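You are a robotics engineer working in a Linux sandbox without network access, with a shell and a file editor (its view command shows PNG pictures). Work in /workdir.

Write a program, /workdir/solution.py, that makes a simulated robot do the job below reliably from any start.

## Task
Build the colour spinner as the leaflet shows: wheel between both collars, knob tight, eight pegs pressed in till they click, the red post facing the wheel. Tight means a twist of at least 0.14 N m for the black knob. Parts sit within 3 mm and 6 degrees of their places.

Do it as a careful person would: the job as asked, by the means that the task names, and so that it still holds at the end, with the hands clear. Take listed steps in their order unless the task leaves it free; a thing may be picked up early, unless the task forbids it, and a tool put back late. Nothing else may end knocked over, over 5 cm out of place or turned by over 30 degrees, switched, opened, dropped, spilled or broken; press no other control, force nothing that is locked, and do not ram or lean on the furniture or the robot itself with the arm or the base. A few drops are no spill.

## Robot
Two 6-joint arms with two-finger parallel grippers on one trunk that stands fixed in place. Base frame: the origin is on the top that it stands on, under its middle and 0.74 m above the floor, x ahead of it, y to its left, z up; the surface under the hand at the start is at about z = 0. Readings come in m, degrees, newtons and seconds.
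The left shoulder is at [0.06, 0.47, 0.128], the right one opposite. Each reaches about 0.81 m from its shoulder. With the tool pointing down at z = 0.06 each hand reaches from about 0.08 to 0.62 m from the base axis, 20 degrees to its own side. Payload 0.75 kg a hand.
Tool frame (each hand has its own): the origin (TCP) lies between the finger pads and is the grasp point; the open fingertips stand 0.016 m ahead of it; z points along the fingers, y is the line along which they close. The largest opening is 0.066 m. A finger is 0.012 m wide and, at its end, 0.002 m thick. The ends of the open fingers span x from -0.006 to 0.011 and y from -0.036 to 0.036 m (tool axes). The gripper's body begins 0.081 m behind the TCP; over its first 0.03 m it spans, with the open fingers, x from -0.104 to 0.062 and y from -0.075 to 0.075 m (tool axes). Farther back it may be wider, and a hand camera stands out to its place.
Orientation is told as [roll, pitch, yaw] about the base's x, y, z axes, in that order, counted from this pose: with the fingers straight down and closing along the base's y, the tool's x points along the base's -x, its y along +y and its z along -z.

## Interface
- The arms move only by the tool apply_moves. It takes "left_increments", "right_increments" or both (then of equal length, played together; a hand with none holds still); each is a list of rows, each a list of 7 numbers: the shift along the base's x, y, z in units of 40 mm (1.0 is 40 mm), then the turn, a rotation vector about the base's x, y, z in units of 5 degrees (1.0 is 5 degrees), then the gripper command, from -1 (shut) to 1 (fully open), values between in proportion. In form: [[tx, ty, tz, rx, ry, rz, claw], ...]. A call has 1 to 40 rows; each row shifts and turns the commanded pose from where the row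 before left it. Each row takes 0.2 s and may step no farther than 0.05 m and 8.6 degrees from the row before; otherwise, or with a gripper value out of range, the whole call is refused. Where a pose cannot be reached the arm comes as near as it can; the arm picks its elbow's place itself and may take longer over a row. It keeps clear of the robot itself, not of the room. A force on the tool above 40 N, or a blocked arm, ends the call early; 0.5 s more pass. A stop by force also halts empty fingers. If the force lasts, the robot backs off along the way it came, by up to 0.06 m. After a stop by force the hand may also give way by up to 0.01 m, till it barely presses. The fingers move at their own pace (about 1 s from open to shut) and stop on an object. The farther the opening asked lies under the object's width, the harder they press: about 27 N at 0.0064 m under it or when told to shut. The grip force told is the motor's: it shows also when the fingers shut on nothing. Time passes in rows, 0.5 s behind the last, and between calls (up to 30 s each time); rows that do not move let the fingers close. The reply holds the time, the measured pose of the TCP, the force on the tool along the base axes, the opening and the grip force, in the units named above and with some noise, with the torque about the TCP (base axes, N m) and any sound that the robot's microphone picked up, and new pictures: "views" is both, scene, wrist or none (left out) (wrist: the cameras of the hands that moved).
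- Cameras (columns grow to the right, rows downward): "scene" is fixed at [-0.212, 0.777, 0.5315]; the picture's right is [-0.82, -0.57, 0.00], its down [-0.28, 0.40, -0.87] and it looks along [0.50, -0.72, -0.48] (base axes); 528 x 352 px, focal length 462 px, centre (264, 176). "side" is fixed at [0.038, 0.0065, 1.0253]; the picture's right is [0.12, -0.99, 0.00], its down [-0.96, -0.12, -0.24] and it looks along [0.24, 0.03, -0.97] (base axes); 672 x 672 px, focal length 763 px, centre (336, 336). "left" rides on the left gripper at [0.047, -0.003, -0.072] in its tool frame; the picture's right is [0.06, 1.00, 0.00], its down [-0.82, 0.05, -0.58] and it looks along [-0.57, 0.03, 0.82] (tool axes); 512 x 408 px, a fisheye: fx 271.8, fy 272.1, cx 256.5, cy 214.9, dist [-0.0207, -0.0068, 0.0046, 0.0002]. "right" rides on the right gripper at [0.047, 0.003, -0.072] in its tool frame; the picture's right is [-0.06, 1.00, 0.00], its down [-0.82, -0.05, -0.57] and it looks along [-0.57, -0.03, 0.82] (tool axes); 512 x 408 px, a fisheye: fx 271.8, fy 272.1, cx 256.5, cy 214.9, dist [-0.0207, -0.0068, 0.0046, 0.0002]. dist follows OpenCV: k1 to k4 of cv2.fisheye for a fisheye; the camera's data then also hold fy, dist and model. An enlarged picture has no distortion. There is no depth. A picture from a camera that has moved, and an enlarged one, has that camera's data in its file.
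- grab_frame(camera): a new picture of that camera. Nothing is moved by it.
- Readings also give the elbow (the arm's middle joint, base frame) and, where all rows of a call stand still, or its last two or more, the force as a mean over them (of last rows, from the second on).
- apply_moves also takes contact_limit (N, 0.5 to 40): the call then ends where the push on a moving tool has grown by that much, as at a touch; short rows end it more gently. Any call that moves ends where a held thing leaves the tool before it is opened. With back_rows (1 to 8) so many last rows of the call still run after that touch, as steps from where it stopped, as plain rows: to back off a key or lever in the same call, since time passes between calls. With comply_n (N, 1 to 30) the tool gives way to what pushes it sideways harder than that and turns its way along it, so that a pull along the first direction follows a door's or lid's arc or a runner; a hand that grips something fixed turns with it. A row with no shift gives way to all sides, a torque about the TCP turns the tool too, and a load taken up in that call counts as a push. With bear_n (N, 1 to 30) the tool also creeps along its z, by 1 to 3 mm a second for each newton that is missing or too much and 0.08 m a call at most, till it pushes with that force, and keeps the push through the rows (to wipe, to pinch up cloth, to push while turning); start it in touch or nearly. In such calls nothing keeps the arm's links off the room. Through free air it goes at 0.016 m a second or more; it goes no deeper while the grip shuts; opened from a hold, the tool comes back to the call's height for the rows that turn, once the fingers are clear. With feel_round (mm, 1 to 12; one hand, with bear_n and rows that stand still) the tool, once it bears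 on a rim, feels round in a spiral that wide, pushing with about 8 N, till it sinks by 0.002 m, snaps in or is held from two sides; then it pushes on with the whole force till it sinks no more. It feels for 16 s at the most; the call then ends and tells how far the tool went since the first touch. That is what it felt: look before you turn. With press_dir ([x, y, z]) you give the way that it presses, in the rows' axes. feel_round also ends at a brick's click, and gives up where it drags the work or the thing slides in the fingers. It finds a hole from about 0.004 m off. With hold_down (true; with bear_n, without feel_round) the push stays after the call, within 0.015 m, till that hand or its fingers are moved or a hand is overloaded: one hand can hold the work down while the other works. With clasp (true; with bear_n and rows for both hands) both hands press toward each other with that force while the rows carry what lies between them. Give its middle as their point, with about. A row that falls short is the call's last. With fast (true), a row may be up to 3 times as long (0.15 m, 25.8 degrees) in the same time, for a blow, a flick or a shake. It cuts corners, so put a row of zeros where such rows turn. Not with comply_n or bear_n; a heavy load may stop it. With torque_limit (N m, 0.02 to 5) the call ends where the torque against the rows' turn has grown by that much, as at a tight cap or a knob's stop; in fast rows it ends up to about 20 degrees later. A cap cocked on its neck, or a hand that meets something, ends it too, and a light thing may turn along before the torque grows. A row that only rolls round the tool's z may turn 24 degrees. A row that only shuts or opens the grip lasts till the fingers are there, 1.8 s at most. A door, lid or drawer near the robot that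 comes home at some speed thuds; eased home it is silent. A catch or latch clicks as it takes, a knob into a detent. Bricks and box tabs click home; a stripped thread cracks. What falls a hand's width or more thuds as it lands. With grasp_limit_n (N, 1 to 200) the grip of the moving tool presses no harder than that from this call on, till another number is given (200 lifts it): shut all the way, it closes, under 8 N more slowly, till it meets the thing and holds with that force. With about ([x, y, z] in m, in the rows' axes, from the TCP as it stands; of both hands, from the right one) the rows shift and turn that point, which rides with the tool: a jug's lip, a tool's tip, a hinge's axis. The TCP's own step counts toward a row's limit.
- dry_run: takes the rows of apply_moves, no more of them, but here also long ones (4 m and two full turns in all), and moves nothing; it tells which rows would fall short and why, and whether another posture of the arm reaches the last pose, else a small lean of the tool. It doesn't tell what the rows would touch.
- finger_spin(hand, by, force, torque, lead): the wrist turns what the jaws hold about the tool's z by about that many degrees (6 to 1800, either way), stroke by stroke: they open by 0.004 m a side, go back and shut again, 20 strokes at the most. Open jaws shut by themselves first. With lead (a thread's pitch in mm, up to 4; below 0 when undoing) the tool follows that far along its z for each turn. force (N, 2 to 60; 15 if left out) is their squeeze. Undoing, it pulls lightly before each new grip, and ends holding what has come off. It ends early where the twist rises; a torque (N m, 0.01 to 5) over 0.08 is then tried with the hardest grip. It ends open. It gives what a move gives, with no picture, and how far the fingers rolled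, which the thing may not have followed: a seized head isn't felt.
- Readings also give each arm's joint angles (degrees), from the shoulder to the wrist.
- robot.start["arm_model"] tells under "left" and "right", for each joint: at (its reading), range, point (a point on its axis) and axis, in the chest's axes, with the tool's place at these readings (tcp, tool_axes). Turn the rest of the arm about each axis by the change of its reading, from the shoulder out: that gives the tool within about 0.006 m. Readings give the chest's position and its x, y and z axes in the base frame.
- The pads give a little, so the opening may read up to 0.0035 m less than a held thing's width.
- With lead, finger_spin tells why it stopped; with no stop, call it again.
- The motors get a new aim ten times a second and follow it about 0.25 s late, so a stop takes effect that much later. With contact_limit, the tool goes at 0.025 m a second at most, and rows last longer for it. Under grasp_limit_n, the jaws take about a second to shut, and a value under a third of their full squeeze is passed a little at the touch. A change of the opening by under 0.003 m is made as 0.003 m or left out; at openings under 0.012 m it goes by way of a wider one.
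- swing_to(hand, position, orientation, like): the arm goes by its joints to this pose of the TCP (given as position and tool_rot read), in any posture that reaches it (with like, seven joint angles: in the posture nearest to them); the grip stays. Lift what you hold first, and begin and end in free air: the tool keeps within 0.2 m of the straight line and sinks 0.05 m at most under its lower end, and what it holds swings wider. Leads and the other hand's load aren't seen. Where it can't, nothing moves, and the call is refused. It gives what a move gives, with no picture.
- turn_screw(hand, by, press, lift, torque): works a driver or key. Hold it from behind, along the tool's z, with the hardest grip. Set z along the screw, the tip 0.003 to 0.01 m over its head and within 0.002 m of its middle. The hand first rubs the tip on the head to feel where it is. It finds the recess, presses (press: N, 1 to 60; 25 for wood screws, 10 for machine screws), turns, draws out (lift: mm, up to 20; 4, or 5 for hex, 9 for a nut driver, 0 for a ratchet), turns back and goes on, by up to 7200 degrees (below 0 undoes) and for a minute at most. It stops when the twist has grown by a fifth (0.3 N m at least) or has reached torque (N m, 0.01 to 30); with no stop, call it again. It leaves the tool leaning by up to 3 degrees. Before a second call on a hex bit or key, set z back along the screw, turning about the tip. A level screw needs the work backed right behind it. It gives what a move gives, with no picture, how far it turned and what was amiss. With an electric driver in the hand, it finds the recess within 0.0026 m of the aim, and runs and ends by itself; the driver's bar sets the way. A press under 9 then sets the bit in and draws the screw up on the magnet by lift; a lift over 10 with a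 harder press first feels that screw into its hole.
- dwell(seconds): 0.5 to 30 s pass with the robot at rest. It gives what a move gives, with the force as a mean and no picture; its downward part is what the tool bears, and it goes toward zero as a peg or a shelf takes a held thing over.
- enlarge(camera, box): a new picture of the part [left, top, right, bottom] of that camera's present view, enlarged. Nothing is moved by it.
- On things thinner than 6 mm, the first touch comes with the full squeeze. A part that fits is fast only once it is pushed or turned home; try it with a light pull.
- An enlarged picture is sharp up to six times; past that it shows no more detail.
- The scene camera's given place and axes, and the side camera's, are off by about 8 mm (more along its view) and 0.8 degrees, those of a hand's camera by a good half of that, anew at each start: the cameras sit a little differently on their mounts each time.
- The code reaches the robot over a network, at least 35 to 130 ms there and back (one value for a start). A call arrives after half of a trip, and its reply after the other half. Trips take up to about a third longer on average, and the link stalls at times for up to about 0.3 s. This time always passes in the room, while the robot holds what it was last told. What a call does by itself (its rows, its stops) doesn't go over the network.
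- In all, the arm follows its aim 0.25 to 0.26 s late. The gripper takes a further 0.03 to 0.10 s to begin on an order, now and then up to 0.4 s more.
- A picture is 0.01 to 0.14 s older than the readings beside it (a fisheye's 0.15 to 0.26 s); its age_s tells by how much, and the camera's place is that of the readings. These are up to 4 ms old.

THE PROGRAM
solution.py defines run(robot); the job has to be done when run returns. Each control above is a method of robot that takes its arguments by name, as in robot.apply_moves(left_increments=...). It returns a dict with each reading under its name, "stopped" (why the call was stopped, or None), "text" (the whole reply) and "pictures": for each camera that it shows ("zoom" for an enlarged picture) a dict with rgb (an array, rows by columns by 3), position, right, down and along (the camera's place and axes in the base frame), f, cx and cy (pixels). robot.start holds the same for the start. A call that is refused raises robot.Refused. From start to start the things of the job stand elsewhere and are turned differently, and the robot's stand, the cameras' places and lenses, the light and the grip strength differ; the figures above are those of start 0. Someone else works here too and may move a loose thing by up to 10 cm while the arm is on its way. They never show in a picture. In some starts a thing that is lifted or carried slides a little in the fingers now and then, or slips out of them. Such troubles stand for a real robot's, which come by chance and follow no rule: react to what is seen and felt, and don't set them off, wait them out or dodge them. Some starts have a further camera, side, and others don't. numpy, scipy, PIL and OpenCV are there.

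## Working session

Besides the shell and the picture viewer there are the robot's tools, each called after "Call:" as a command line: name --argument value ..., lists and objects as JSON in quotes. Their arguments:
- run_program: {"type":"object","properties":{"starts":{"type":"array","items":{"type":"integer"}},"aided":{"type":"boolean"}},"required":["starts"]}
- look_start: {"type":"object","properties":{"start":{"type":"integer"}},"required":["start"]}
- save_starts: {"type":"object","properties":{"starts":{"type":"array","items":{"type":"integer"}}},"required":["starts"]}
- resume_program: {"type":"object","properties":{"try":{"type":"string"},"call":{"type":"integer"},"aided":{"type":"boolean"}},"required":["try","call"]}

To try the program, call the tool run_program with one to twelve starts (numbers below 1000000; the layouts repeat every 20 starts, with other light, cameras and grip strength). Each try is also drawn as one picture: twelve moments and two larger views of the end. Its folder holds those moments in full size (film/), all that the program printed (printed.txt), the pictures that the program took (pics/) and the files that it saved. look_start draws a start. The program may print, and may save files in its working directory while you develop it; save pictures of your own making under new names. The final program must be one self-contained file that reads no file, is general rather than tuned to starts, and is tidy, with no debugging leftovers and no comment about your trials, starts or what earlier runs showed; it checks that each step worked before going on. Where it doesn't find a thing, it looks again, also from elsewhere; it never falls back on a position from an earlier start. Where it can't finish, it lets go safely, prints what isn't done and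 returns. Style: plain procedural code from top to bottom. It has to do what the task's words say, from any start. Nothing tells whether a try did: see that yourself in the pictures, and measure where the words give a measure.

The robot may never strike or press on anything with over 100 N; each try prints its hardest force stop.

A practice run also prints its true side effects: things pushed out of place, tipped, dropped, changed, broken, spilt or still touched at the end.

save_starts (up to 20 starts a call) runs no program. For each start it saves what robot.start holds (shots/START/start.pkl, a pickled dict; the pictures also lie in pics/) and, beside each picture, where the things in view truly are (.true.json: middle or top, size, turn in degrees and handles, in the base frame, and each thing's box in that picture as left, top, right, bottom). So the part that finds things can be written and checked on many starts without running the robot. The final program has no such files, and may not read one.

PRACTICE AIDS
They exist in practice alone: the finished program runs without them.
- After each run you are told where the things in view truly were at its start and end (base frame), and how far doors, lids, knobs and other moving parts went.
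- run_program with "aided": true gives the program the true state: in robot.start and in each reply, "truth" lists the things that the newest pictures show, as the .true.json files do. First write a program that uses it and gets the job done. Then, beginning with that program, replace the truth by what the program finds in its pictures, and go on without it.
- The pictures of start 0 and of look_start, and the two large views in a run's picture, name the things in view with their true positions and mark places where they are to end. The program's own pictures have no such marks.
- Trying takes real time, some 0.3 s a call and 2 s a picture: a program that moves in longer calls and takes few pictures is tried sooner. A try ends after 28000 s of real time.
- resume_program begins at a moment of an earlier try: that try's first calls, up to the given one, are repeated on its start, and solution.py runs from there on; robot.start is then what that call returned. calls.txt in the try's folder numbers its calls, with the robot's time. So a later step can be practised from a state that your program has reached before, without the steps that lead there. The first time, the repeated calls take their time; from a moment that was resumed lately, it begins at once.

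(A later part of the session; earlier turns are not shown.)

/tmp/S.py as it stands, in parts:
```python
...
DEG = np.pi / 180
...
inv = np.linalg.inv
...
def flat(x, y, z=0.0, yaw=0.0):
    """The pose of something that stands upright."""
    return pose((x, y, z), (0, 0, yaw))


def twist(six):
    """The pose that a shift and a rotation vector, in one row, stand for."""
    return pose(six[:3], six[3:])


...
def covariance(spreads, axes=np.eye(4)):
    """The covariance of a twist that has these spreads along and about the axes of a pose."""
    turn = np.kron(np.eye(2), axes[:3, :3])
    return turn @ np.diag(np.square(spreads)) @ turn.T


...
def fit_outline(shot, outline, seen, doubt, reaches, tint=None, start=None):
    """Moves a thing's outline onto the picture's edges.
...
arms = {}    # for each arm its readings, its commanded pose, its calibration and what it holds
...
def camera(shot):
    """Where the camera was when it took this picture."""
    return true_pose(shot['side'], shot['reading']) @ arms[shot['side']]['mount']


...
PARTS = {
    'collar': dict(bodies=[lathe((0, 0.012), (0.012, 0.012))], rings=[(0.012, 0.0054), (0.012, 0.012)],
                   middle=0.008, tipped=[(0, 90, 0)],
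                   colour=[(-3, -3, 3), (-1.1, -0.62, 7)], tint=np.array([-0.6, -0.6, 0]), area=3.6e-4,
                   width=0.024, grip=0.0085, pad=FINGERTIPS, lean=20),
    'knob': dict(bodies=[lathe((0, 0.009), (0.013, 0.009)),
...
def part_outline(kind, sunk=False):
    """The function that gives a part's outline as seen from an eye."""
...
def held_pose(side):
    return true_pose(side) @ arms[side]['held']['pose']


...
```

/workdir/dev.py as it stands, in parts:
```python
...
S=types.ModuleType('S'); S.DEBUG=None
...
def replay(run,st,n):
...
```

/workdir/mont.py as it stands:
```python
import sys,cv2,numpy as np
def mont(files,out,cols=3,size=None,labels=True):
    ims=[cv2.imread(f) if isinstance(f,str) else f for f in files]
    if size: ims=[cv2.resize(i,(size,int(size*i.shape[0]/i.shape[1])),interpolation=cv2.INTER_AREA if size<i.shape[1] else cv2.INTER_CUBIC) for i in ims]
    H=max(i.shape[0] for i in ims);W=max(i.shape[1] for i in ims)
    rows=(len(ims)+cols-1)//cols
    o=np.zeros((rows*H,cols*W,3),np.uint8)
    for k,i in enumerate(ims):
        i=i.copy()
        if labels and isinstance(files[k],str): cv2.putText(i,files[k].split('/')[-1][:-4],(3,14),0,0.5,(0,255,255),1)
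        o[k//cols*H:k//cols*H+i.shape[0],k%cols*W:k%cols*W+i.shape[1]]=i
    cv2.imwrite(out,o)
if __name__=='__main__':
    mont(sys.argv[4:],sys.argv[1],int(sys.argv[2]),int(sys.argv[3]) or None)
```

```bash
cd /workdir && cat src/a_geometry.py src/d_motion.py
```

```text
"""Builds the colour spinner: collar, wheel, collar, knob, eight pegs, red post.

The hand cameras find everything by fitting the things' outlines to the edges in their pictures.
Each fit also corrects the arms' calibration. A part is looked at before it is taken, in the
fingers and over its place, and again once it is fitted. A step that goes wrong is begun anew.

Lengths are in metres and angles in radians; a pose is a 4 x 4 matrix.
"""
from functools import cache

import cv2
import numpy as np
from scipy.spatial.transform import Rotation

DEG = np.pi / 180
UP = np.array([0.0, 0.0, 1.0])
inv = np.linalg.inv
norm = np.linalg.norm


# ---------------------------------------------------------------- poses

def pose(shift=(0, 0, 0), turn=(0, 0, 0)):
    """The pose with this position and this rotation vector."""
    result = np.eye(4)
    result[:3, :3] = cv2.Rodrigues(np.array(turn, float))[0]
    result[:3, 3] = shift
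    return result


def flat(x, y, z=0.0, yaw=0.0):
    """The pose of something that stands upright."""
    return pose((x, y, z), (0, 0, yaw))


def twist(six):
    """The pose that a shift and a rotation vector, in one row, stand for."""
    return pose(six[:3], six[3:])


def untwist(frame):
    return np.r_[frame[:3, 3], Rotation.from_matrix(frame[:3, :3]).as_rotvec()]


def carry(frame, points):
    """Points that are given in a frame, as seen from outside it."""
    return np.asarray(points, float) @ frame[:3, :3].T + frame[:3, 3]


def raised(frame, height):
    return flat(0, 0, height) @ frame


def upright(frame):
    return frame[2, 2] > 0.87


def upside_down(frame):
    return frame[2, 2] < -0.9


def leaning(frame):
    return upright(frame) and frame[2, 2] < 0.99


def covariance(spreads, axes=np.eye(4)):
    """The covariance of a twist that has these spreads along and about the axes of a pose."""
    turn = np.kron(np.eye(2), axes[:3, :3])
    return turn @ np.diag(np.square(spreads)) @ turn.T


def heading(vector):
    return np.arctan2(vector[1], vector[0])


def wrap(angle, period=2 * np.pi):
    return (angle + period / 2) % period - period / 2


def unit(vectors):
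    return vectors / (norm(vectors, axis=-1, keepdims=True) + 1e-12)


# ---------------------------------------------------------------- the arms' geometry

SHOULDER = {'left': np.array([0.06, 0.47, 0.128]), 'right': np.array([0.06, -0.47, 0.128])}
UPPER_ARM, ELBOW_OFFSET, FOREARM, HAND = 0.3, 0.05955, 0.3, 0.1997
FLANGE = pose((HAND, 0, 0), (0, 90 * DEG, 0))
FINGERS_DOWN = pose(turn=(0, np.pi, 0))


def grasp_pose(point, yaw, lean=0.0, pad=(0.004, 0, 0.016)):
    """The tool's pose with its fingertips at a point, leaning so that they point along `yaw`."""
    return flat(*point, yaw) @ pose(turn=(0, -lean, 0)) @ FINGERS_DOWN @ inv(pose(pad))


def facing(tool):
    """The yaw of a tool's pose, as grasp_pose takes it."""
    return heading(tool[:, 1]) - 90 * DEG


def forward(side, q):
    """The tool's pose at these joint angles."""
    return (pose(SHOULDER[side], (0, 0, q[0])) @ pose(turn=(0, q[1], 0))
            @ pose((ELBOW_OFFSET, 0, UPPER_ARM), (0, q[2] - 90 * DEG, 0))
            @ pose((FOREARM, 0, 0), (q[3], 0, 0)) @ pose(turn=(0, q[4], 0))
            @ pose(turn=(q[5], 0, 0)) @ FLANGE)


def wrist_offset(side, tool):
    return tool[:3, 3] - HAND * tool[:3, 2] - SHOULDER[side]


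def joints(side, tool):
    """The joint angles, elbow up, that bring the tool to this pose."""
    wrist = wrist_offset(side, tool)
    upper, span = np.hypot(UPPER_ARM, ELBOW_OFFSET), norm(wrist)
    crook = np.arctan2(ELBOW_OFFSET, UPPER_ARM)
    lift = np.arccos(np.clip((upper**2 + span**2 - FOREARM**2) / (2 * upper * span), -1, 1))
    bend = np.arccos(np.clip((span**2 - upper**2 - FOREARM**2) / (2 * upper * FOREARM), -1, 1))
    q = [heading(wrist), np.arccos(wrist[2] / span) - lift - crook, bend + crook]
    rest = inv(flat(0, 0, 0, q[0]) @ pose(turn=(0, q[1] + q[2] - 90 * DEG, 0))) @ tool @ inv(FLANGE)
    return np.r_[q, np.arctan2(rest[1, 0], -rest[2, 0]), np.arccos(np.clip(rest[0, 0], -1, 1)),
                 np.arctan2(rest[0, 1], rest[0, 2])]


def tool_reading(reply, side):
    turn = Rotation.from_euler('xyz', reply[side + '_tool_rot'], degrees=True).as_rotvec()
    return pose(reply[side + '_position'], turn) @ FINGERS_DOWN


# ---------------------------------------------------------------- what the program knows

FULL_OPENING = 0.066
STIFFNESS = np.array([43, 260, 330, 15, 70, 15])  # of the joints, in N m per radian
BLOCKS = {'left': np.arange(0, 12), 'right': np.arange(12, 24),
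          'board': np.arange(24, 30), 'base': np.arange(30, 36), 'wheel': np.arange(36, 42)}
ARM_DOUBT = np.r_[np.array([1.5, 0.8, 0.8, 3, 2.2, 3]) * DEG, [0.0006] * 3, [0.3 * DEG] * 3]
FAST, SLOW = 0.03, 0.004  # lengths of a row

job = {}     # the robot, how far the job has got, and the covariance of all that is in doubt
arms = {}    # for each arm its readings, its commanded pose, its calibration and what it holds
things = {}  # poses of the board, the base and the wheel


class Trouble(Exception):
    """Something did not go as planned."""


def require(condition, otherwise):
    if not condition:
        raise Trouble(otherwise)


def begin(robot):
    job.update(robot=robot, doubt=np.zeros((42, 42)), done=0, mounted=False, snapped=False,
               pegs=[],       # the wheel's holes that have their peg
               bare=set(),    # the board's holes that have none
               loose={kind: [] for kind in ('collar', 'knob', 'peg', 'post')},
               left_at=None,  # where a part was last let go or lost
               upset=False)   # whether it may have fallen
    things.clear()
    for side in SHOULDER:
        arms[side] = dict(command=tool_reading(robot.start, side), asked=FULL_OPENING, error=np.zeros(12),
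                          bias=np.zeros(6), way=np.zeros(6), mount=None, held=None, aim_known=False)
        job['doubt'][np.ix_(BLOCKS[side], BLOCKS[side])] = arm_doubt(side)
    note(robot.start)


def arm_doubt(side):
    """The covariance of an arm's errors: degrees in the joints, yet only millimetres at the tool."""
    doubt, tool = np.diag(ARM_DOUBT**2), grasp_pose((0.33, 0.2 if side == 'left' else -0.2, 0.1), 0)
    slopes = np.array([(true_pose(side, tool, step) - tool)[:3, 3] / 1e-5 for step in 1e-5 * np.eye(12)])
    return inv(inv(doubt) + slopes @ slopes.T / 0.003**2)


def note(reply):
    """Takes in a reply's readings and sounds."""
    heard = reply['text'].partition('heard:')[2].split('\n')[0]
    job['snapped'] = (job['snapped'] or 'snap' in heard or 'click' in heard) and 'pop' not in heard
    for side, arm in arms.items():
        arm.update(reading=tool_reading(reply, side), opening=reply[side + '_grip_width'],
                   angles=list(reply[side + '_joint angles']))
        arm.update(squeeze=reply[side + '_grip_force'], force=np.array(reply[side + '_contact_force']), moment=np.array(reply[side + '_moment']))  #DEV
    return reply


def true_pose(side, reading=None, error=None):
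    """Where the tool truly is: the joints' readings are off by constant angles."""
    reading = arms[side]['reading'] if reading is None else reading
    error = arms[side]['error'] if error is None else error
    return forward(side, joints(side, reading) + error[:6]) @ twist(error[6:])


def wanted_joints(side, tool):
    """The readings of the joints when the tool is truly at this pose."""
    error = arms[side]['error']
    return joints(side, tool @ inv(twist(error[6:]))) - error[:6]


# ---------------------------------------------------------------- moving

def slack(q):
    """How far gravity pulls each joint off its aim, and how far friction holds it back."""
    elbow = ELBOW_OFFSET * np.cos(q[1]) + UPPER_ARM * np.sin(q[1])
    forearm = FOREARM * np.sin(q[1] + q[2])
    sag = np.array([0, 3.0 * elbow + 2.0 * forearm, 2.1 * forearm, 0, 0, 0])
    return sag * DEG, np.array([0.27, 0.42 + 1.4 * max(elbow, 0), 0.5, 0.17, 0.17, 0.3]) * DEG


def give(side, q, force):
    """How far the joints' aims have to lead for the fingertips to press down with this force."""
    heights = [carry(forward(side, q + step), (0.004, 0, 0.016))[2] for step in 1e-5 * np.eye(7, 6, -1)]
    return -force * (heights[1:] - heights[0]) / 1e-5 / STIFFNESS


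def rows_to(side, goal):
    """Rows that take the commanded pose to a goal, in the whole steps that the robot counts in."""
    arm, rows = arms[side], []
    while not rows or count > 1:
        shift = goal[:3, 3] - arm['command'][:3, 3]
        turn = untwist(goal @ inv(arm['command']))[3:] / DEG
        count = int(max(norm(shift) / 0.048, norm(turn) / 8.3)) + 1
        shift, turn = np.round(shift / count, 4), np.round(turn / count, 2)
        place = arm['command'][:3, 3] + shift
        arm['command'] = pose(turn=turn * DEG) @ arm['command']
        arm['command'][:3, 3] = place
        rows.append([*(shift / 0.04).tolist(), *(turn / 5).tolist(), float(2 * arm['asked'] / FULL_OPENING - 1)])
    return rows


def keep_lead(side):
    """Takes the joints' present lead for granted, so that joints that need not move stay still."""
    arm = arms[side]
    q = joints(side, arm['reading'])
    sag, friction = slack(q)
    arm['bias'] = joints(side, arm['command']) - q + sag - arm['way'] * friction


def lose_aim(side):
    """After a stop or a call that steers by itself, the commanded pose is only roughly known."""
    arms[side].update(command=arms[side]['reading'], aim_known=False)


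def regain_aim(side):
    """Sets the commanded pose anew. The hand has to be in free air."""
    arm = arms[side]
    if not arm['aim_known']:
        aim = raised(arm['reading'], 0.01)
        angles = Rotation.from_matrix((aim @ FINGERS_DOWN)[:3, :3]).as_euler('xyz', degrees=True).round(1)
        note(job['robot'].swing_to(hand=side, position=aim[:3, 3].tolist(), orientation=angles.tolist(),
                                   like=arm['angles']))
        arm.update(command=aim, aim_known=True)


def move(side, *legs, opening=None, rest=0, push=None, **options):
    """Moves the tool through true poses, each given with the length of its steps.

    The aims lead the joints by their sag and friction. What is still missing at the end of a
    move through free air is remembered and made up for in the next ones. A move that may touch
    something is given `push`: how hard it is to press down, in newtons.
    """
    arm = arms[side]
    arm['asked'] = arm['asked'] if opening is None else opening
    q, rows, free = joints(side, arm['reading']), [], push is None
    first = q  #DEV
    for goal, step in legs:
        target = wanted_joints(side, goal)
        origin, start, end = q, forward(side, q)[:3, 3], forward(side, target)[:3, 3]
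        count = int(max(norm(end - start), 0.25 * abs(target - q).max()) / step) + 1
        for share in np.arange(1, count + 1) / count:
            between = forward(side, origin + share * (target - origin))
            between[:3, 3] = start + share * (end - start)
            before, q = q, joints(side, between)
            arm['way'] = np.where(abs(q - before) * count > 0.05 * DEG, np.sign(q - before), arm['way'])
            if push:
                arm['way'][1:3] = 1
            sag, friction = slack(q)
            aims = q - sag + arm['way'] * friction + arm['bias'] + give(side, q, push or 0)
            rows += rows_to(side, forward(side, aims))
    rows += rows_to(side, arm['command']) * rest
    while rows:
        part, rows = rows[:40], rows[40:]
        wanted = {key: value for key, value in options.items() if key != 'views' or not rows}
        reply = note(job['robot'].apply_moves(**{side + '_increments': part}, **wanted))
        if reply['stopped']:
            LOG('STOP', reply['stopped'], SOUND(reply))  #DEV
            lose_aim(side)
            require(not free, f'the {side} arm was stopped')
            return reply
    if free and legs and arm['aim_known']:
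        if norm((arm['reading'] - forward(side, q))[:3, 3]) > 0.025:
            LOG('SHORT', reply['text'])  #DEV
            lose_aim(side)
            raise Trouble(f'the {side} arm fell short')
        if legs[-1][1] < FAST:
            arm['bias'] += 0.5 * np.clip(q - joints(side, arm['reading']), -DEG, DEG)
    LOG('  move', side[0], reply['clock'], true_pose(side)[:3, 3] * 1000, 'miss', (arm['reading'] - forward(side, q))[:3, 3] * 1000, (joints(side, arm['reading']) - q) / DEG, 'dq', (q - first) / DEG, 'F', arm['force'], 'M', arm['moment'] * 100, 'lead', (joints(side, arm['command']) - joints(side, arm['reading']) + slack(q)[0]) / DEG, 'w', arm['opening'], arm['squeeze'], SOUND(reply))  #DEV
    return reply
```

```bash
cd /workdir && cat t68.py | head -70; cat sm.sh; cat ed.py; cat build.sh final.sh; ls runs | tail -20 | tr '\n' ' '; ls runs/033_start218 | head -40 | tr '\n' ' '; grep -n "see \|lost\|TROUBLE\|held\|CHECK\|not found\|state" runs/033_start218/log.txt | cut -c1-200 | head -60
```

```text
from dev import *
import re
S.DEBUG=None; S.LOG=lambda *a:0
for d in sorted(glob.glob('runs/02[679]_*')+glob.glob('runs/03[03]_*')):
    run,st=d[5:8],d.split('start')[1]
    L=open(d+'/log.txt',errors='ignore').read()
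    n=int(re.search(r'CHECK 1 call \d+\n(?:.*\n)*?SHOT (\d+) right',L).group(1))
    try: sh=replay(run,st,n)
    except Exception as e: print(d,e); continue
    T={t['name']:t for t in replies(run,st)[0][4].get('truth',[])}
    S.loosen('base',0.0015,0.3*DEG)
    a=S.measure(sh,'base',S.things['base'],(9,5)); b=S.measure(sh,'base',S.things['base'],(20,14,9,5))
    chi=b['shift']@inv(b['doubt'])@b['shift']
    off=lambda k,nm: ((S.things[k][:2,3]-T[nm]['centre'][:2])*1000).round() if nm in T else None
    print(run,st,'narrow %.2f %d wide %.2f %d chi %.1f'%(a['share'],a['hits'],b['share'],b['hits'],chi),(b['shift'][:3]*1000).round(),(b['shift'][3:]/DEG).round(1),'sd',(np.sqrt(np.diag(b['doubt'])[:3])*1000).round(1),'| board',off('board','peg board'),'base',off('base','spindle base'))
#!/bin/bash
# short story of a run
grep -a "^CHECK\|^TROUBLE\|^PICK\|^DROP\|FALLEN\|^FAILED\|^STOP\|^SHORT\|^SNAP" runs/$1_start$2/log.txt | grep -av "DROPPED" | sed 's/stopped in row//; s/; the commanded.*//' | awk '/^CHECK/{c=$0; next} /^SNAP/{next} /^PICK/{p=p $0 "\n"; if(c!=""){p=c "\n" $0 "\n"; c=""; hold=1}; if(!hold){printf "%s",p; p=""}; next} {printf "%s",p; p=""; hold=0; if(c!=""){print c; c=""}; if(!($0 in seen && $0 ~ /FALLEN/))print; seen[$0]=1}' | cut -c1-130
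def sub(f,a,b,n=1):
    f='/workdir/src/'+f; s=open(f).read(); assert s.count(a)>=1,(f,a); open(f,'w').write(s.replace(a,b) if n==0 else s.replace(a,b,n))
def between(f,a,b,new):
    f='/workdir/src/'+f; s=open(f).read(); i=s.index(a); j=s.index(b,i); open(f,'w').write(s[:i]+new+s[j:])
#!/bin/bash
# build.sh extra.py [state.pkl]: development build with logging
cd /workdir; cat src/a_*.py devhead.py src/[b-z]_*.py $1 > solution.py
if [ -n "$2" ]; then echo "STATE = '$(base64 -w0 $2)'" >> solution.py; else echo "STATE = None" >> solution.py; fi
python3 -m py_compile solution.py
#!/bin/bash
# final.sh: the program without its development lines
cd /workdir; cat src/[a-z]_*.py | grep -v '#DEV$' > solution.py
python3 -m py_compile solution.py && wc -l solution.py
030_start169 030_start170 030_start171 031_start171 032_start212 032_start213 032_start214 032_start215 032_start216 032_start217 032_start218 032_start219 032_start220 032_start221 032_start222 032_start223 033_start216 033_start218 033_start220 033_start221 calls.txt film film.png log.txt pics printed.txt replies.pkl shot001.pkl shot002.pkl shot003.pkl shot004.pkl shot005.pkl shot006.pkl shot007.pkl shot008.pkl shot009.pkl shot010.pkl shot011.pkl shot012.pkl shot013.pkl shot014.pkl shot015.pkl shot016.pkl shot017.pkl shot018.pkl shot019.pkl shot020.pkl shot021.pkl shot022.pkl shot023.pkl shot024.pkl shot025.pkl shot026.pkl shot027.pkl shot028.pkl shot029.pkl shot030.pkl shot031.pkl shot032.pkl shot033.pkl 1:CHECK 0 call 0
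5:see board 0.85 221 [-0.9  1.1  2.6] [-1.1  2.2  1.2] at [ 288.7 -125.9   -0.1] -95.5 err [0. 0. 0. 0. 0. 0.] [ 1.1  0.2 -0.4 -2.1  1.   1.3]
8:see board 0.89 145 [-2.7 -7.7 -0.4] [-0.4  2.  -0.2] at [ 282.5 -130.3   -0.5] -88.4 err [0. 0. 0. 0. 0. 0.] [ 1.2  0.3 -0.3 -2.7  1.5 -5.8]
11:see board 0.92 165 [0.9 2.7 0.7] [ 0.7  0.  -0.2] at [ 281.6 -132.5   -0.4] -89.3 err [0. 0. 0. 0. 0. 0.] [ 1.3  0.2 -0.2 -2.7  1.9 -4.9]
15:see wheel 0.92 265 [ 1.1 -1.7 -1.2] [-0.8  1.2  1.2] at [320.7 408.6   5.9] 13.0 err [-0.6 -0.2  0.1  1.3 -0.3 -0.2] [ 1.3  0.2 -0.2 -2.7  1.9 -4.9]
18:see wheel 1.00 241 [ 5.8 -3.1 -0.3] [-0.7  2.   0.5] at [334.1 411.5   5.5] 10.1 err [-1.2 -0.7  0.5  2.5 -1.5  2.5] [ 1.3  0.2 -0.2 -2.7  1.9 -4.9]
21:see wheel 1.00 209 [-0.5  1.7  0.2] [0.5 0.5 0.3] at [335.3 411.4   5.5] 11.7 err [-1.3 -0.8  0.7  2.6 -2.   0.9] [ 1.3  0.2 -0.2 -2.7  1.9 -4.9]
24:see base 0.93 176 [ 1.7 -0.7  2.6] [ 0.  -0.2  2.3] at [327.9 150.2   0.7] -93.7 err [-1.3 -0.4  0.4  2.7 -2.   0.8] [ 1.3  0.2 -0.2 -2.7  1.9 -4.9]
27:see base 0.92 142 [-1.5 -0.6  0.2] [-0.2  0.  -0.1] at [329.  151.    0.7] -93.1 err [-1.2 -0.3  0.4  2.7 -2.1  0.3] [ 1.3  0.2 -0.2 -2.7  1.9 -4.9]
30:see base 0.88 129 [ 0.3 -0.2  0.1] [-0.  -0.1 -0. ] at [328.8 150.7   0.6] -93.2 err [-1.2 -0.2  0.3  2.7 -2.1  0.3] [ 1.3  0.2 -0.2 -2.7  1.9 -4.9]
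31:CHECK 1 call 11
35:lost base 0.3492063492063492 66
36:see base 0.85 155 [3.7 2.1 0.1] [-0.1  0.1 -1. ] at [314.3 151.1   0.6] -90.8 err [-1.2 -0.2  0.3  2.7 -2.1  0.3] [ 1.3  0.2 -0.2 -2.8  1.9 -5. ]
40:see board 0.89 237 [0.1 0.  0.2] [-0.  0.  0.] at [ 281.5 -132.5   -0.5] -89.1 err [-1.2 -0.2  0.3  2.7 -2.1  0.3] [ 1.3  0.2 -0.2 -2.8  1.9 -5. ]
55:see board 0.63 77 [ 0.1 -0.9  0.7] [-0.   0.2 -0.2] at [ 280.8 -132.1   -0.3] -89.2 err [-1.2 -0.2  0.3  2.7 -2.1  0.3] [ 1.4  0.3 -0.3 -2.8  2.  -4.8]
59:see board 0.56 59 [-0.1  0.1  0.2] [-0.   0.1  0. ] at [ 280.9 -131.9   -0.3] -89.2 err [-1.2 -0.2  0.3  2.7 -2.1  0.3] [ 1.5  0.3 -0.3 -2.9  2.  -4.8]
65:   held collar 0.89 [-0.1  0.1  0.1] [ 0.2 -0.2  0. ] in tool [ 9.1 -0.1 19.7] world [ 313.6 -152.7   43.8] [-0.3 -0.1]
69:   held collar 0.91 [ 0.2 -0.2 -0.1] [0.1 0.1 0. ] in tool [ 9.3  0.  19.6] world [311.9 166.4 116.4] [0.3 0.2]
70:see base 0.94 101 [-0.1  0.6 -0.6] [-0.1 -0.1 -0.1] at [314.3 152.1   0.4] -91.0 err [-1.2 -0.2  0.3  2.7 -2.1  0.3] [ 1.5  0.2 -0.3 -2.9  1.9 -4.8]
73:   held collar 0.88 [-0.1  0.1 -0. ] [-0.1  0.   0. ] in tool [ 9.3 -0.  19.7] world [314.5 165.8  99.7] [0.3 0.2]
74:see base 0.89 82 [-0.3 -0.1 -0.1] [-0.  -0.   0.1] at [314.2 152.4   0.4] -90.9 err [-1.2 -0.2  0.3  2.7 -2.1  0.3] [ 1.5  0.2 -0.3 -2.9  1.9 -4.8]
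78:   held collar 0.85 [0.2 0.  0.1] [-0.1 -0.   0. ] in tool [ 9.4 -0.1 19.5] world [313.8 166.7  94.3] [ 0.5 -0. ]
79:see base 0.89 76 [-0.2  0.1  0.2] [-0.  0.  0.] at [314.3 152.6   0.4] -90.8 err [-1.2 -0.2  0.3  2.7 -2.1  0.3] [ 1.5  0.2 -0.3 -2.9  1.9 -4.8]
82:  BEAR 71.1 [312.  163.7  94.1] part [314.8 168.6  73.3] [-0.9 -2.3 -2.6] the right tool went since the first touch: [-0.0001, -0.0004, -0.0065] | stopped in row 5 (right hand): it sank and bears a
84:  BEAR 81.3 [313.3 167.8  70.1] part [316.6 173.8  49.6] [-0.3  0.9 -0.4] the right tool went since the first touch: [0.0001, -0.0001, -0.0068] | stopped in row 5 (right hand): it sank and bears ag
89:see base 0.80 151 [-5.3  0.8  0.2] [-0.  0. -0.] at [315.  157.3   0.5] -90.9 err [-1.2 -0.2  0.3  2.7 -2.1  0.3] [ 1.5  0.2 -0.2 -2.9  2.  -4.8]
94:lost base 0.32954545454545453 58
95:see base 0.95 172 [ 0.2 -0.1  0.2] [-0.1 -0.   2.7] at [331.  157.    0.6] -93.4 err [-1.2 -0.2  0.3  2.7 -2.1  0.3] [ 1.5  0.2 -0.2 -2.9  2.  -4.8]
97:CHECK 2 call 31
100:see base 0.91 141 [-0.3  0.1  0. ] [-0.1 -0.   0. ] at [331.2 157.3   0.7] -93.3 err [-1.2 -0.2  0.3  2.7 -2.1  0.3] [ 1.5  0.2 -0.2 -2.9  2.  -4.8]
103:see wheel 1.00 288 [-0.  -1.   0.3] [-0.   0.   0.1] at [338.4 410.5   5.2] 12.4 err [-1.2 -0.2  0.3  2.7 -2.1  0.3] [ 1.5  0.2 -0.2 -2.9  2.  -4.8]
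108:see wheel 1.00 166 [-0.  -0.1  0.4] [ 0.1 -0.1 -0.2] at [339.  410.3   5.5] 12.2 err [-1.3 -0.1  0.2  2.7 -2.1  0.3] [ 1.5  0.2 -0.2 -2.9  2.  -4.8]
111:see wheel 0.97 140 [ 0.2 -0.3  0.3] [ 0.  -0.1  0. ] at [339.5 410.    5.7] 12.1 err [-1.3 -0.1  0.1  2.7 -2.   0.4] [ 1.5  0.2 -0.2 -2.9  2.  -4.8]
116:   held wheel 0.48 [ 1.2 -0.5 -0. ] [-0.4 -0.7  0.8] in tool [-0.8  0.2 29.8] world [340.8 408.7  34.6] [-0.3  0.2]
122:   held wheel 0.24 [-0.6 -0.8 -2.8] [-3.9  1.8  0.5] in tool [-0.8  0.2 29.8] world [332.7 170.7 120.5] [-0.2 -0.1]
123:TROUBLE the wheel is not seen in the fingers
128:lost base 0.2631578947368421 50
129:see base 0.83 155 [ 2.9 -0.2  0.2] [-0.   0.1 -0.9] at [315.3 157.8   0.6] -90.9 err [-1.3 -0.1  0.1  2.7 -2.   0.4] [ 1.5  0.2 -0.2 -3.   2.  -4.8]
140:see wheel 1.00 164 [ 0.5  0.1 -0.2] [ 0.1  0.  -5.7] at [340.3 408.8   5.8] 7.5 err [-1.2 -0.1  0.1  2.7 -2.1  0.3] [ 1.5  0.2 -0.2 -3.   2.  -4.8]
143:see wheel 0.96 139 [-0.  -0.1 -0. ] [-0.   0.  -0.1] at [340.3 408.7   5.7] 7.5 err [-1.2 -0.1  0.1  2.7 -2.1  0.3] [ 1.5  0.2 -0.2 -3.   2.  -4.8]
148:   held wheel 0.52 [ 0.7 -0.3  0.2] [-0.5 -0.7 -1.1] in tool [ 0.4  0.1 30.4] world [339.2 409.   35.2] [-0.1 -0.1]
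154:   held wheel 0.22 [-0.1 -0.7 -2.8] [-3.4  1.3 -0.3] in tool [ 0.4  0.1 30.4] world [316.4 173.2 121.2] [-0.1  0.1]
155:TROUBLE the wheel is not seen in the fingers
160:see base 0.79 147 [-0.1 -0.  -0. ] [-0.   0.1 -0. ] at [315.3 157.8   0.6] -90.9 err [-1.2 -0.1  0.1  2.7 -2.1  0.3] [ 1.5  0.2 -0.2 -3.   2.  -4.8]
172:see wheel 1.00 184 [-0.3 -0.3 -0.2] [ 0.1  0.  -6.7] at [339.8 408.1   5.8] -0.4 err [-1.2 -0.1  0.1  2.7 -2.1  0.3] [ 1.5  0.2 -0.2 -3.   2.  -4.8]
175:see wheel 0.95 146 [-0.1  0.2 -0.2] [-0.1  0.  -0.1] at [339.6 408.3   5.7] -0.5 err [-1.2 -0.1  0.1  2.7 -2.1  0.3] [ 1.5  0.2 -0.2 -3.   2.  -4.8]
180:   held wheel 0.53 [ 1.1 -0.1 -0.1] [ 0.1 -0.8  0.2] in tool [ 1.   0.1 30.7] world [339.7 408.9  35.8] [-0.8 -0.1]
186:   held wheel 0.21 [-1.6 -0.3 -3.3] [-0.5 -2.   0. ] in tool [ 1.   0.1 30.7] world [316.8 172.5 119.8] [-0.  -0.2]
187:TROUBLE the wheel is not seen in the fingers
193:see base 0.78 148 [ 0.  -0.2 -0.1] [-0.  0. -0.] at [315.1 157.8   0.6] -90.9 err [-1.2 -0.1  0.1  2.7 -2.1  0.3] [ 1.5  0.2 -0.2 -3.   2.  -4.8]
204:see wheel 1.00 168 [ 0.2  0.1 -0.3] [0.1 0.1 6.3] at [340.7 407.7   5.7] 6.0 err [-1.2 -0.1  0.1  2.7 -2.1  0.3] [ 1.5  0.2 -0.2 -3.   2.  -4.8]
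207:see wheel 0.94 145 [-0.1 -0.1  0. ] [-0.1 -0.   0. ] at [340.6 407.6   5.7] 6.0 err [-1.2 -0.1  0.1  2.7 -2.1  0.3] [ 1.5  0.2 -0.2 -3.   2.  -4.8]
212:   held wheel 0.52 [ 1.3 -0.2  0. ] [-0.3 -1.1  0.2] in tool [-0. -0. 30.] world [341.1 408.4  35.5] [-0.8 -0.1]
218:   held wheel 0.22 [-1.4 -0.5  0.3] [ 0.1  0.4 -0.1] in tool [-0. -0. 30.] world [314.6 173.3 120. ] [-0.1 -0.3]
219:TROUBLE the wheel is not seen in the fingers
225:see base 0.80 144 [-0.5  0.2  0.1] [-0.1  0.  -0. ] at [315.4 158.3   0.6] -90.9 err [-1.2 -0.1  0.1  2.7 -2.1  0.3] [ 1.5  0.2 -0.2 -3.   1.9 -4.8]
236:see wheel 1.00 170 [ 0.2  0.4 -0.1] [0.2 0.  6.9] at [342.  405.7   5.9] 12.9 err [-1.3 -0.1  0.1  2.7 -2.1  0.3] [ 1.5  0.2 -0.2 -3.   1.9 -4.8]
239:see wheel 0.94 145 [-0.  -0.3 -0.1] [-0.1 -0.  -0.1] at [342.  405.4   5.8] 12.8 err [-1.3 -0.1  0.1  2.7 -2.1  0.3] [ 1.5  0.2 -0.2 -3.   1.9 -4.8]
243:see wheel 0.92 141 [-0.2 -0.1  0.1] [-0. -0. -0.] at [341.9 405.3   5.9] 12.8 err [-1.3 -0.1  0.1  2.7 -2.1  0.3] [ 1.5  0.2 -0.2 -3.   1.9 -4.8]
248:   held wheel 0.54 [ 1.4 -0.3 -0.1] [-0.2 -1.   0. ] in tool [ 0.2  0.1 30.6] world [343.1 405.7  35.3] [-0.7 -0. ]
```

```bash
cd /workdir && for d in runs/02[679]_* runs/030_* runs/033_*; do echo -n "$d: "; grep -a "held wheel" $d/log.txt | awk '{printf "%s ", $3}'; echo; done | cut -c1-140 | head -60; cat dev.py | head -80; sed -n 60,160p src/b_edges.py
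```

```text
runs/026_start0: 0.87 0.85 0.89 0.89 
runs/026_start101: 0.80 0.85 0.81 
runs/026_start102: 0.59 0.61 0.90 
runs/026_start103: 0.82 0.83 0.83 
runs/026_start104: 0.56 0.61 0.64 0.80 0.85 
runs/026_start108: 0.55 0.78 0.88 0.89 
runs/026_start110: 0.55 0.61 0.58 0.58 0.58 
runs/026_start111: 0.82 0.83 0.86 0.85 
runs/026_start116: 0.78 0.84 0.84 
runs/026_start13: 0.48 0.62 0.60 0.60 
runs/026_start15: 0.86 0.79 0.81 0.84 
runs/026_start18: 0.53 0.82 0.86 
runs/027_start120: 0.77 0.74 0.83 0.87 
runs/027_start121: 0.92 0.87 0.82 0.86 
runs/027_start122: 0.55 0.66 0.89 0.88 0.88 
runs/027_start125: 0.86 0.86 0.87 0.89 
runs/027_start127: 0.84 0.78 
runs/027_start130: 
runs/027_start132: 0.51 0.80 0.83 
runs/027_start137: 0.90 0.96 0.86 0.86 
runs/029_start140: 0.84 0.82 0.84 0.90 
runs/029_start141: 0.81 0.85 0.86 
runs/029_start142: 0.79 0.57 0.60 0.76 
runs/029_start145: 0.84 0.84 0.83 0.82 
runs/029_start147: 0.89 0.80 0.85 
runs/029_start150: 0.83 0.81 0.79 
runs/029_start152: 0.48 0.77 0.86 
runs/029_start157: 0.79 0.84 0.86 
runs/030_start160: 0.74 0.83 0.88 0.89 0.89 
runs/030_start161: 0.79 0.84 0.86 
runs/030_start162: 0.56 0.59 0.79 0.88 
runs/030_start163: 0.90 0.85 0.83 
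runs/030_start164: 0.57 0.69 0.77 
runs/030_start165: 0.87 0.83 0.88 0.91 
runs/030_start166: 0.58 0.79 0.83 0.83 
runs/030_start167: 0.88 0.79 0.86 
runs/030_start168: 0.81 0.65 0.90 
runs/030_start169: 0.57 0.62 0.88 0.89 
runs/030_start170: 0.49 0.62 0.61 0.62 
runs/030_start171: 0.84 0.86 0.89 0.88 0.88 
runs/033_start216: 0.79 0.84 0.82 0.83 0.83 
runs/033_start218: 0.48 0.24 0.52 0.22 0.53 0.21 0.52 0.22 0.54 0.26 0.50 0.27 
runs/033_start220: 0.93 0.86 0.89 0.89 
runs/033_start221: 0.83 0.83 0.83 0.82 
import sys,types,pickle,numpy as np,cv2,glob
from mont import mont
np.set_printoptions(precision=2,suppress=True,linewidth=220)
def source(): return ''.join(open(f).read() for f in sorted(glob.glob('/workdir/src/*.py')))
S=types.ModuleType('S'); S.DEBUG=None
open('/tmp/S.py','w').write(source())
exec(compile(source(),'/tmp/S.py','exec'),S.__dict__)
globals().update({k:v for k,v in S.__dict__.items() if not k.startswith('__')})
def dbg(shot,frame,points,visible,hits): shot.setdefault('marks',[]).append((S.project(shot,S.carry(frame,points)),visible,hits))
S.DEBUG=dbg; S.LOG=print; S.KEEP=lambda *a:0
def drawn(shot,s=2,last=None,gamma=.7):
    im=cv2.resize(np.clip(255*(shot['plain'][:,:,::-1]/200.)**gamma,0,255).astype(np.uint8),None,fx=s,fy=s,interpolation=cv2.INTER_CUBIC)
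    for uv,vis,hit in shot.get('marks',[])[-last if last else 0:]:
        for u,v,h in zip(uv,vis,hit): cv2.circle(im,tuple(int(c) for c in np.clip(((u+.5)*s-.5)*16,-1e5,1e5)),16,(0,255,0) if h else (0,0,255) if v else (255,128,0),-1,cv2.LINE_AA,4)
    return im
def dataset(st,run='006'):
    out,pics,tr=pickle.load(open(f'/workdir/runs/{run}_start{st}/data.pkl','rb')); V=[]
    for h,d,png,r,cmd in pics:
        d=dict(d); d['rgb']=cv2.imdecode(png,1)[:,:,::-1].copy(); d['h']=h; d['r']=r; d['cmd']=cmd; V.append(S.prepared(d))
    return V,tr
def rundir(run,st): return glob.glob(f'/workdir/runs/{int(run):03d}_start{st}')[0]
def getshot(run,st,n):
    d=pickle.load(open(f'{rundir(run,st)}/shot{n:03d}.pkl','rb')); d['rgb']=cv2.imdecode(d['png'],1)[:,:,::-1].copy(); return S.prepared(d)
def replay(run,st,n):
    sh=getshot(run,st,n); side,P,a,t=sh['state']; S.job['doubt']=P; S.arms.clear(); S.arms.update(a); S.things.clear(); S.things.update(t); sh['marks']=[]; S.job.update(sh.get('job',{}))
    arm=a[side]
    if arm['mount'] is None: S.calibrate_fingers(side,sh)
    sh.update(side=side,reading=arm['reading'])
    for patch in S.finger_patches(arm['opening']): S.cover(sh,S.carry(inv(arm['mount']),patch))
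    S.job.setdefault('bare',set()); S.job.setdefault('upset',False); S.job.setdefault('left_at',None); S.job.setdefault('done',1)
    for k in ('collar','knob','peg','post'): S.job.setdefault('loose',{}).setdefault(k,[])
    return sh
STS=[0,1,2,3,5,6,9,10,13,16]
def replies(run,st):
    f=open(rundir(run,st)+'/replies.pkl','rb'); R=[]
    while True:
        try: R.append(pickle.load(f))
        except EOFError: return R
    else:
        strength = np.clip(rise @ tint, 0, None) * 100
    steps, index = steps[2:-2], np.arange(len(pixels))
    best = np.argmax(strength * np.exp(-0.5 * (steps / reach)**2), axis=1)
    for _ in range(3):
        best = np.clip(best, 1, len(steps) - 2)
        best += np.argmax([strength[index, best + k] for k in (-1, 0, 1)], axis=0) - 1
    peaked = (best > 0) & (best < len(steps) - 1)
    best = np.clip(best, 1, len(steps) - 2)
    before, peak, after = (strength[index, best + k] for k in (-1, 0, 1))
    fraction = 0.5 * (before - after) / np.minimum(before - 2 * peak + after, -1e-6)
    return steps[best] + pitch * np.clip(fraction, -1, 1), peak * peaked


def fit_outline(shot, outline, seen, doubt, reaches, tint=None, start=None):
    """Moves a thing's outline onto the picture's edges.

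    `seen` is the thing's expected pose in the camera's frame and `doubt` the covariance of that
    pose, as a twist in the thing's own frame. Returns the twist that fits, its covariance, the
    share of the outline in view that lies on an edge, and how many points do.
    """
    shift = np.zeros(6) if start is None else np.array(start, float)
    prior = inv(doubt)
    for reach in reaches:
        frame = seen @ twist(shift)
        points, tangents = outline(inv(frame)[:3, 3])
        pixels = project(shot, carry(frame, points))
        normals = unit(project(shot, carry(frame, points + 1e-4 * tangents)) - pixels)[:, ::-1] * [-1, 1]
        offsets, strength = find_edges(shot, pixels, normals, reach, tint)
        shown = in_view(shot, pixels) & in_view(shot, pixels + offsets[:, None] * normals)
        trust = shown * np.clip((strength - 4) / 12, 0, 1)
        slopes = np.stack([((project(shot, carry(seen @ twist(shift + step), points)) - pixels)
                            * normals).sum(1) / 1e-5 for step in 1e-5 * np.eye(6)], axis=1)
        change = np.zeros(6)
        for width in np.array([4, 2, 1.4, 1, 1]) * max(0.35, reach / 6):
            weights = trust / (1 + ((offsets - slopes @ change) / width)**2) / (3 * width)**2
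            information = prior + slopes.T @ (weights[:, None] * slopes)
            change = np.linalg.solve(information, slopes.T @ (weights * offsets) - prior @ shift)
        shift += change
    hits = (trust > 0.25) & (abs(offsets - slopes @ change) < 0.9)
    DEBUG and DEBUG(shot, seen @ twist(shift), points, shown, hits)  #DEV
    return shift, inv(information), hits.sum() / max(shown.sum(), 1), hits.sum()


# An outline is a pair of arrays: points, and the directions in which it runs through them.

def line(start, end, count):
    start, end = np.array(start, float), np.array(end, float)
    shares = (np.arange(count) + 0.5) / count
    return start + shares[:, None] * (end - start), np.tile(unit(end - start), (count, 1))


def circle(centre, radius, count, first=0.0, last=2 * np.pi):
    angles = first + (last - first) * (np.arange(count) + 0.5) / count
    cos, sin, zero = np.cos(angles), np.sin(angles), np.zeros(count)
    return centre + radius * np.c_[cos, sin, zero], np.c_[-sin, cos, zero]


def rectangle(centre, length, width, count):
    corners = centre + np.array([[1, 1, 0], [-1, 1, 0], [-1, -1, 0], [1, -1, 0]]) * [length, width, 0] / 2
    return joined([line(corners[k - 1], corners[k], count) for k in range(4)])


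def joined(outlines):
    return tuple(np.vstack(column) for column in zip(*outlines))


def lathe(*profile, sides=36):
    """Points on a round body, from pairs of height and radius."""
    return np.vstack([circle((0, 0, height), radius, sides)[0] for height, radius in profile])


def block(length, width, bottom, top):
    return np.array([[x * length / 2, y * width / 2, z] for x in (-1, 1) for y in (-1, 1) for z in (bottom, top)])


def silhouette(body, eye, count):
    """The outline of a convex body as seen from the eye, anticlockwise."""
    rays = body - eye
    ahead = unit(rays.mean(0))
    across = unit(np.cross(ahead, [0.3, 0.5, 0.1]))
    plane = rays @ np.c_[np.cross(ahead, across), across] / (rays @ ahead)[:, None]
    first = cv2.convexHull(np.float32(plane * 1000), returnPoints=False)[:, 0]
    second = np.roll(first, -1)
    lengths = norm(plane[second] - plane[first], axis=1)
    marks = (np.arange(count) + 0.5) / count * lengths.sum()
    k = np.searchsorted(np.cumsum(lengths), marks)
    edges = body[second[k]] - body[first[k]]
    return body[second[k]] - ((np.cumsum(lengths)[k] - marks) / lengths[k])[:, None] * edges, unit(edges)


def silhouettes(bodies, eye, count):
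    """The outline of several convex bodies together."""
    outlines, kept = [silhouette(body, eye, count) for body in bodies], []
    for points, tangents in outlines:
        bare = np.ones(count, bool)
        for rim, way in outlines:
            if rim is not points:
                bare &= ((points - eye) @ unit(np.cross(rim - eye, way)).T).max(1) > 0.0003
        kept.append((points[bare], tangents[bare]))
    return joined(kept)
```

```bash
cd /workdir && cat > t69.py <<'EOF'
from dev import *
import re,time
S.DEBUG=None; S.LOG=lambda *a:0
for d in sorted(glob.glob('runs/02[679]_*')+glob.glob('runs/03[03]_*')):
    run,st=d[5:8],d.split('start')[1]
    L=open(d+'/log.txt',errors='ignore').read().split('\n')
    n=None; done=0
    for l in L:
        m=re.match(r'SHOT (\d+) (\w+)',l)
        if m: n,cam=int(m.group(1)),m.group(2)
        if 'held wheel' in l and cam=='right':
            sh0=float(l.split()[2])
            if sh0>0.75 or done>1: continue
            done+=1
            sh=replay(run,st,n)
            side='left'; held=S.arms[side]['held']
            if held is None: continue
            outline=S.part_outline('wheel'); seen=inv(S.camera(sh))@S.held_pose(side)
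            axes=flat(0,0,PARTS['wheel']['grip'],held['way']['spin'])
            doubt=covariance([0.002,0.002,0.002,2*DEG,2*DEG,3*DEG],axes)
            fits=[fit_outline(sh,outline,seen,doubt,r) for r in ((3,2,2),(12,8,5,3,2))]
            f0=max(fits,key=lambda f:f[3])
            t=time.time()
            slides=[flat(x,y,z) for x in (-.012,0,.012) for y in (-.012,0,.012) for z in (0,)]
            g=max((fit_outline(sh,outline,seen@s,doubt,(12,8,5,3,2))+(s,) for s in slides),key=lambda f:f[3])
            wide=covariance([0.008,0.008,0.004,2*DEG,2*DEG,3*DEG],axes)
            w=fit_outline(sh,outline,seen,wide,(20,14,9,5,3,2))
            W=S.held_pose(side)
            def world(M): return ((W@M)[:3,3]-W[:3,3])*1000
            print(run,st,n,'now %.2f %d'%(f0[2],f0[3]),world(twist(f0[0])).round(1),'| grid %.2f %d'%(g[2],g[3]),world(g[4]@twist(g[0])).round(1),'| wide %.2f %d'%(w[2],w[3]),world(twist(w[0])).round(1),'%.1fs'%(time.time()-t))
EOF
python3 t69.py 2>&1 | cut -c1-200 | head -50
```

```text
026 102 25 now 0.61 176 [ 0.5 -1.   0.6] | grid 0.61 176 [ 0.5 -1.   0.6] | wide 0.48 139 [ 0.4 -1.6  0.1] 0.1s
026 104 24 now 0.61 176 [ 0.5 -1.1 -0.7] | grid 0.60 173 [ 0.5 -1.3 -0.6] | wide 0.78 224 [ 0.5 -1.2 -0.8] 0.1s
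026 104 25 now 0.64 183 [0.  0.3 0.4] | grid 0.65 187 [ 3.   5.2 -2.6] | wide 0.83 239 [0.1 0.4 0.4] 0.1s
026 110 26 now 0.61 174 [-0.3 -0.2  0.4] | grid 0.61 174 [-0.3 -0.5  0.4] | wide 0.61 173 [-0.4 -0.7  0.5] 0.1s
026 110 27 now 0.58 164 [ 0.1 -0.2  0.3] | grid 0.55 155 [ 0.2 -0.4  0.4] | wide 0.56 158 [ 0.2 -0.4  0.4] 0.1s
026 13 24 now 0.62 179 [-0.2  0.8  0. ] | grid 0.58 167 [ 3.5  6.7 -2.4] | wide 0.59 171 [-0.2  0.8  0.2] 0.1s
026 13 25 now 0.60 170 [0.1 0.4 0.1] | grid 0.69 197 [ 2.5  4.7 -2.4] | wide 0.59 165 [0.3 0.4 0. ] 0.1s
027 122 34 now 0.66 190 [-0.1 -0.6  1.1] | grid 0.67 192 [ 4.6  5.1 -2.4] | wide 0.70 202 [-0.2 -1.   0.9] 0.1s
029 142 35 now 0.60 173 [ 0.5 -0.5  0.2] | grid 0.58 167 [ 0.4 -0.5  0.3] | wide 0.49 140 [ 0.  -1.6 -0.1] 0.1s
030 162 24 now 0.59 170 [ 1.2 -0.6 -0.1] | grid 0.59 170 [ 1.2 -0.7 -0.1] | wide 0.45 130 [ 0.6 -2.7 -0.7] 0.1s
030 164 23 now 0.69 199 [ 0.1 -1.3 -0.9] | grid 0.69 199 [ 0.1 -1.3 -0.9] | wide 0.79 227 [ 0.2 -1.7 -0.9] 0.1s
030 168 24 now 0.65 187 [ 1.4 -1.9 -1. ] | grid 0.65 187 [ 1.4 -1.9 -1. ] | wide 0.52 150 [ 1.2 -2.4 -1.3] 0.1s
030 169 24 now 0.62 178 [-1.6 -1.2  0.6] | grid 0.62 178 [-1.6 -1.2  0.6] | wide 0.55 159 [-2.  -2.   0.6] 0.1s
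030 170 25 now 0.62 180 [-0.5 -0.1  0.1] | grid 0.62 180 [-0.6 -0.3  0.1] | wide 0.61 177 [-0.6 -0.4  0.1] 0.1s
030 170 26 now 0.61 175 [-0.2  0.1 -0.1] | grid 0.60 173 [-0.3 -0.1 -0. ] | wide 0.60 173 [-0.3 -0.2  0. ] 0.1s
033 218 25 now 0.24 68 [-0.8 -0.6 -2.8] | grid 0.80 225 [-15.6   2.3  -0.2] | wide 0.79 223 [-16.2   1.5   0.1] 0.1s
033 218 30 now 0.22 63 [-0.3 -0.6 -2.8] | grid 0.81 229 [-16.2   2.   -0.5] | wide 0.31 88 [-8.   8.  -4.7] 0.1s
```

```bash
cd /workdir && sed -i 's/slides=\[flat(x,y,z) for x in (-.012,0,.012) for y in (-.012,0,.012) for z in (0,)\]/slides=[flat(x,y,0,a*DEG) for x in (-.012,0,.012) for y in (-.012,0,.012) for a in (-6,0,6)]/; s/world(g\[4\]@twist(g\[0\])).round(1),/world(g[4]@twist(g[0])).round(1),(untwist(g[4]@twist(g[0]))[3:]\/DEG).round(1),/' t69.py && python3 t69.py 2>&1 | cut -c1-200 | head -50; grep -n "def wheel_details" -A22 src/c_shapes.py
```

```text
026 102 25 now 0.61 176 [ 0.5 -1.   0.6] | grid 0.82 235 [ 0.7 -0.4  0.4] [0.4 0.6 6. ] | wide 0.48 139 [ 0.4 -1.6  0.1] 0.2s
026 104 24 now 0.61 176 [ 0.5 -1.1 -0.7] | grid 0.81 233 [ 0.4 -1.1 -0.8] [0.2 0.9 6.1] | wide 0.78 224 [ 0.5 -1.2 -0.8] 0.2s
026 104 25 now 0.64 183 [0.  0.3 0.4] | grid 0.82 237 [-0.   0.3  0.4] [0.1 0.3 5.9] | wide 0.83 239 [0.1 0.4 0.4] 0.2s
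026 110 26 now 0.61 174 [-0.3 -0.2  0.4] | grid 0.78 223 [-0.4 -0.6  0.4] [ 0.4  0.6 -5.5] | wide 0.61 173 [-0.4 -0.7  0.5] 0.2s
026 110 27 now 0.58 164 [ 0.1 -0.2  0.3] | grid 0.78 222 [ 0.2 -0.3  0.3] [ 0.1  0.1 -5.4] | wide 0.56 158 [ 0.2 -0.4  0.4] 0.2s
026 13 24 now 0.62 179 [-0.2  0.8  0. ] | grid 0.84 243 [-0.2  0.5 -0.1] [-0.1  0.2  5.7] | wide 0.59 171 [-0.2  0.8  0.2] 0.2s
026 13 25 now 0.60 170 [0.1 0.4 0.1] | grid 0.86 243 [ 0.2  0.4 -0. ] [0.3 0.1 5.4] | wide 0.59 165 [0.3 0.4 0. ] 0.2s
027 122 34 now 0.66 190 [-0.1 -0.6  1.1] | grid 0.84 242 [ 0.1 -0.5  0.5] [0.1 0.3 5.7] | wide 0.70 202 [-0.2 -1.   0.9] 0.2s
029 142 35 now 0.60 173 [ 0.5 -0.5  0.2] | grid 0.81 234 [ 0.5 -0.5  0. ] [0.5 0.9 6.2] | wide 0.49 140 [ 0.  -1.6 -0.1] 0.2s
030 162 24 now 0.59 170 [ 1.2 -0.6 -0.1] | grid 0.81 233 [ 1.2 -0.8 -0.2] [0.3 0.7 5.8] | wide 0.45 130 [ 0.6 -2.7 -0.7] 0.2s
030 164 23 now 0.69 199 [ 0.1 -1.3 -0.9] | grid 0.79 228 [ 0.2 -1.5 -1. ] [0.4 0.5 6. ] | wide 0.79 227 [ 0.2 -1.7 -0.9] 0.2s
030 168 24 now 0.65 187 [ 1.4 -1.9 -1. ] | grid 0.85 244 [ 1.6 -1.6 -1.6] [0.3 0.2 6.2] | wide 0.52 150 [ 1.2 -2.4 -1.3] 0.2s
030 169 24 now 0.62 178 [-1.6 -1.2  0.6] | grid 0.81 234 [-1.4 -0.8  0.1] [0.2 0.1 5.5] | wide 0.55 159 [-2.  -2.   0.6] 0.2s
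030 170 25 now 0.62 180 [-0.5 -0.1  0.1] | grid 0.80 230 [-0.6 -0.3  0. ] [-0.4  0.4 -5.6] | wide 0.61 177 [-0.6 -0.4  0.1] 0.2s
030 170 26 now 0.61 175 [-0.2  0.1 -0.1] | grid 0.82 235 [-0.3 -0.2 -0.1] [ 0.2  0.  -5.5] | wide 0.60 173 [-0.3 -0.2  0. ] 0.2s
033 218 25 now 0.24 68 [-0.8 -0.6 -2.8] | grid 0.81 228 [-15.6   2.2  -0.2] [ 0.5  0.4 -3.2] | wide 0.79 223 [-16.2   1.5   0.1] 0.2s
033 218 30 now 0.22 63 [-0.3 -0.6 -2.8] | grid 0.81 229 [-16.1   2.1  -0.5] [ 0.7  0.3 -3.2] | wide 0.31 88 [-8.   8.  -4.7] 0.2s
82:def wheel_details(eye):
83-    return joined([WHEEL_DETAILS, silhouette(WHEEL_DISC, eye, 80)])
84-
85-
86-def slab_pattern(size, tint):
87-    """What a rectangle that stands out by this tint looks like from above."""
88-    def pattern(x, y):
89-        depth = np.minimum(size[0] / 2 - abs(x), size[1] / 2 - abs(y))
90-        return (np.clip(depth / 0.006, -1, 1) * (abs(depth) < 0.018))[..., None] * tint, abs(depth) < 0.018
91-    return pattern
92-
93-
94-def wheel_pattern(x, y):
95-    """What the coloured sectors look like from above."""
96-    red, green, blue = np.log(SECTORS[(np.arctan2(y, x) // (45 * DEG)).astype(int) % 8]).transpose(2, 0, 1)
97-    return (np.dstack([blue - red, red + blue - 2 * green, 0 * red]),
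98-            (np.hypot(x, y) > 0.025) & (np.hypot(x, y) < SECTOR_RADIUS))
99-
100-
101-TEAL, WALNUT = np.array([1.0, 0, 0]), np.array([0, 2.0, 0])
102-
103-# pattern: for the first search; face: the height of its top; tint: how it stands out;
104-# outline, details: its edges as seen from an eye, for the coarse and the fine fit; extent: points on its rim.
```

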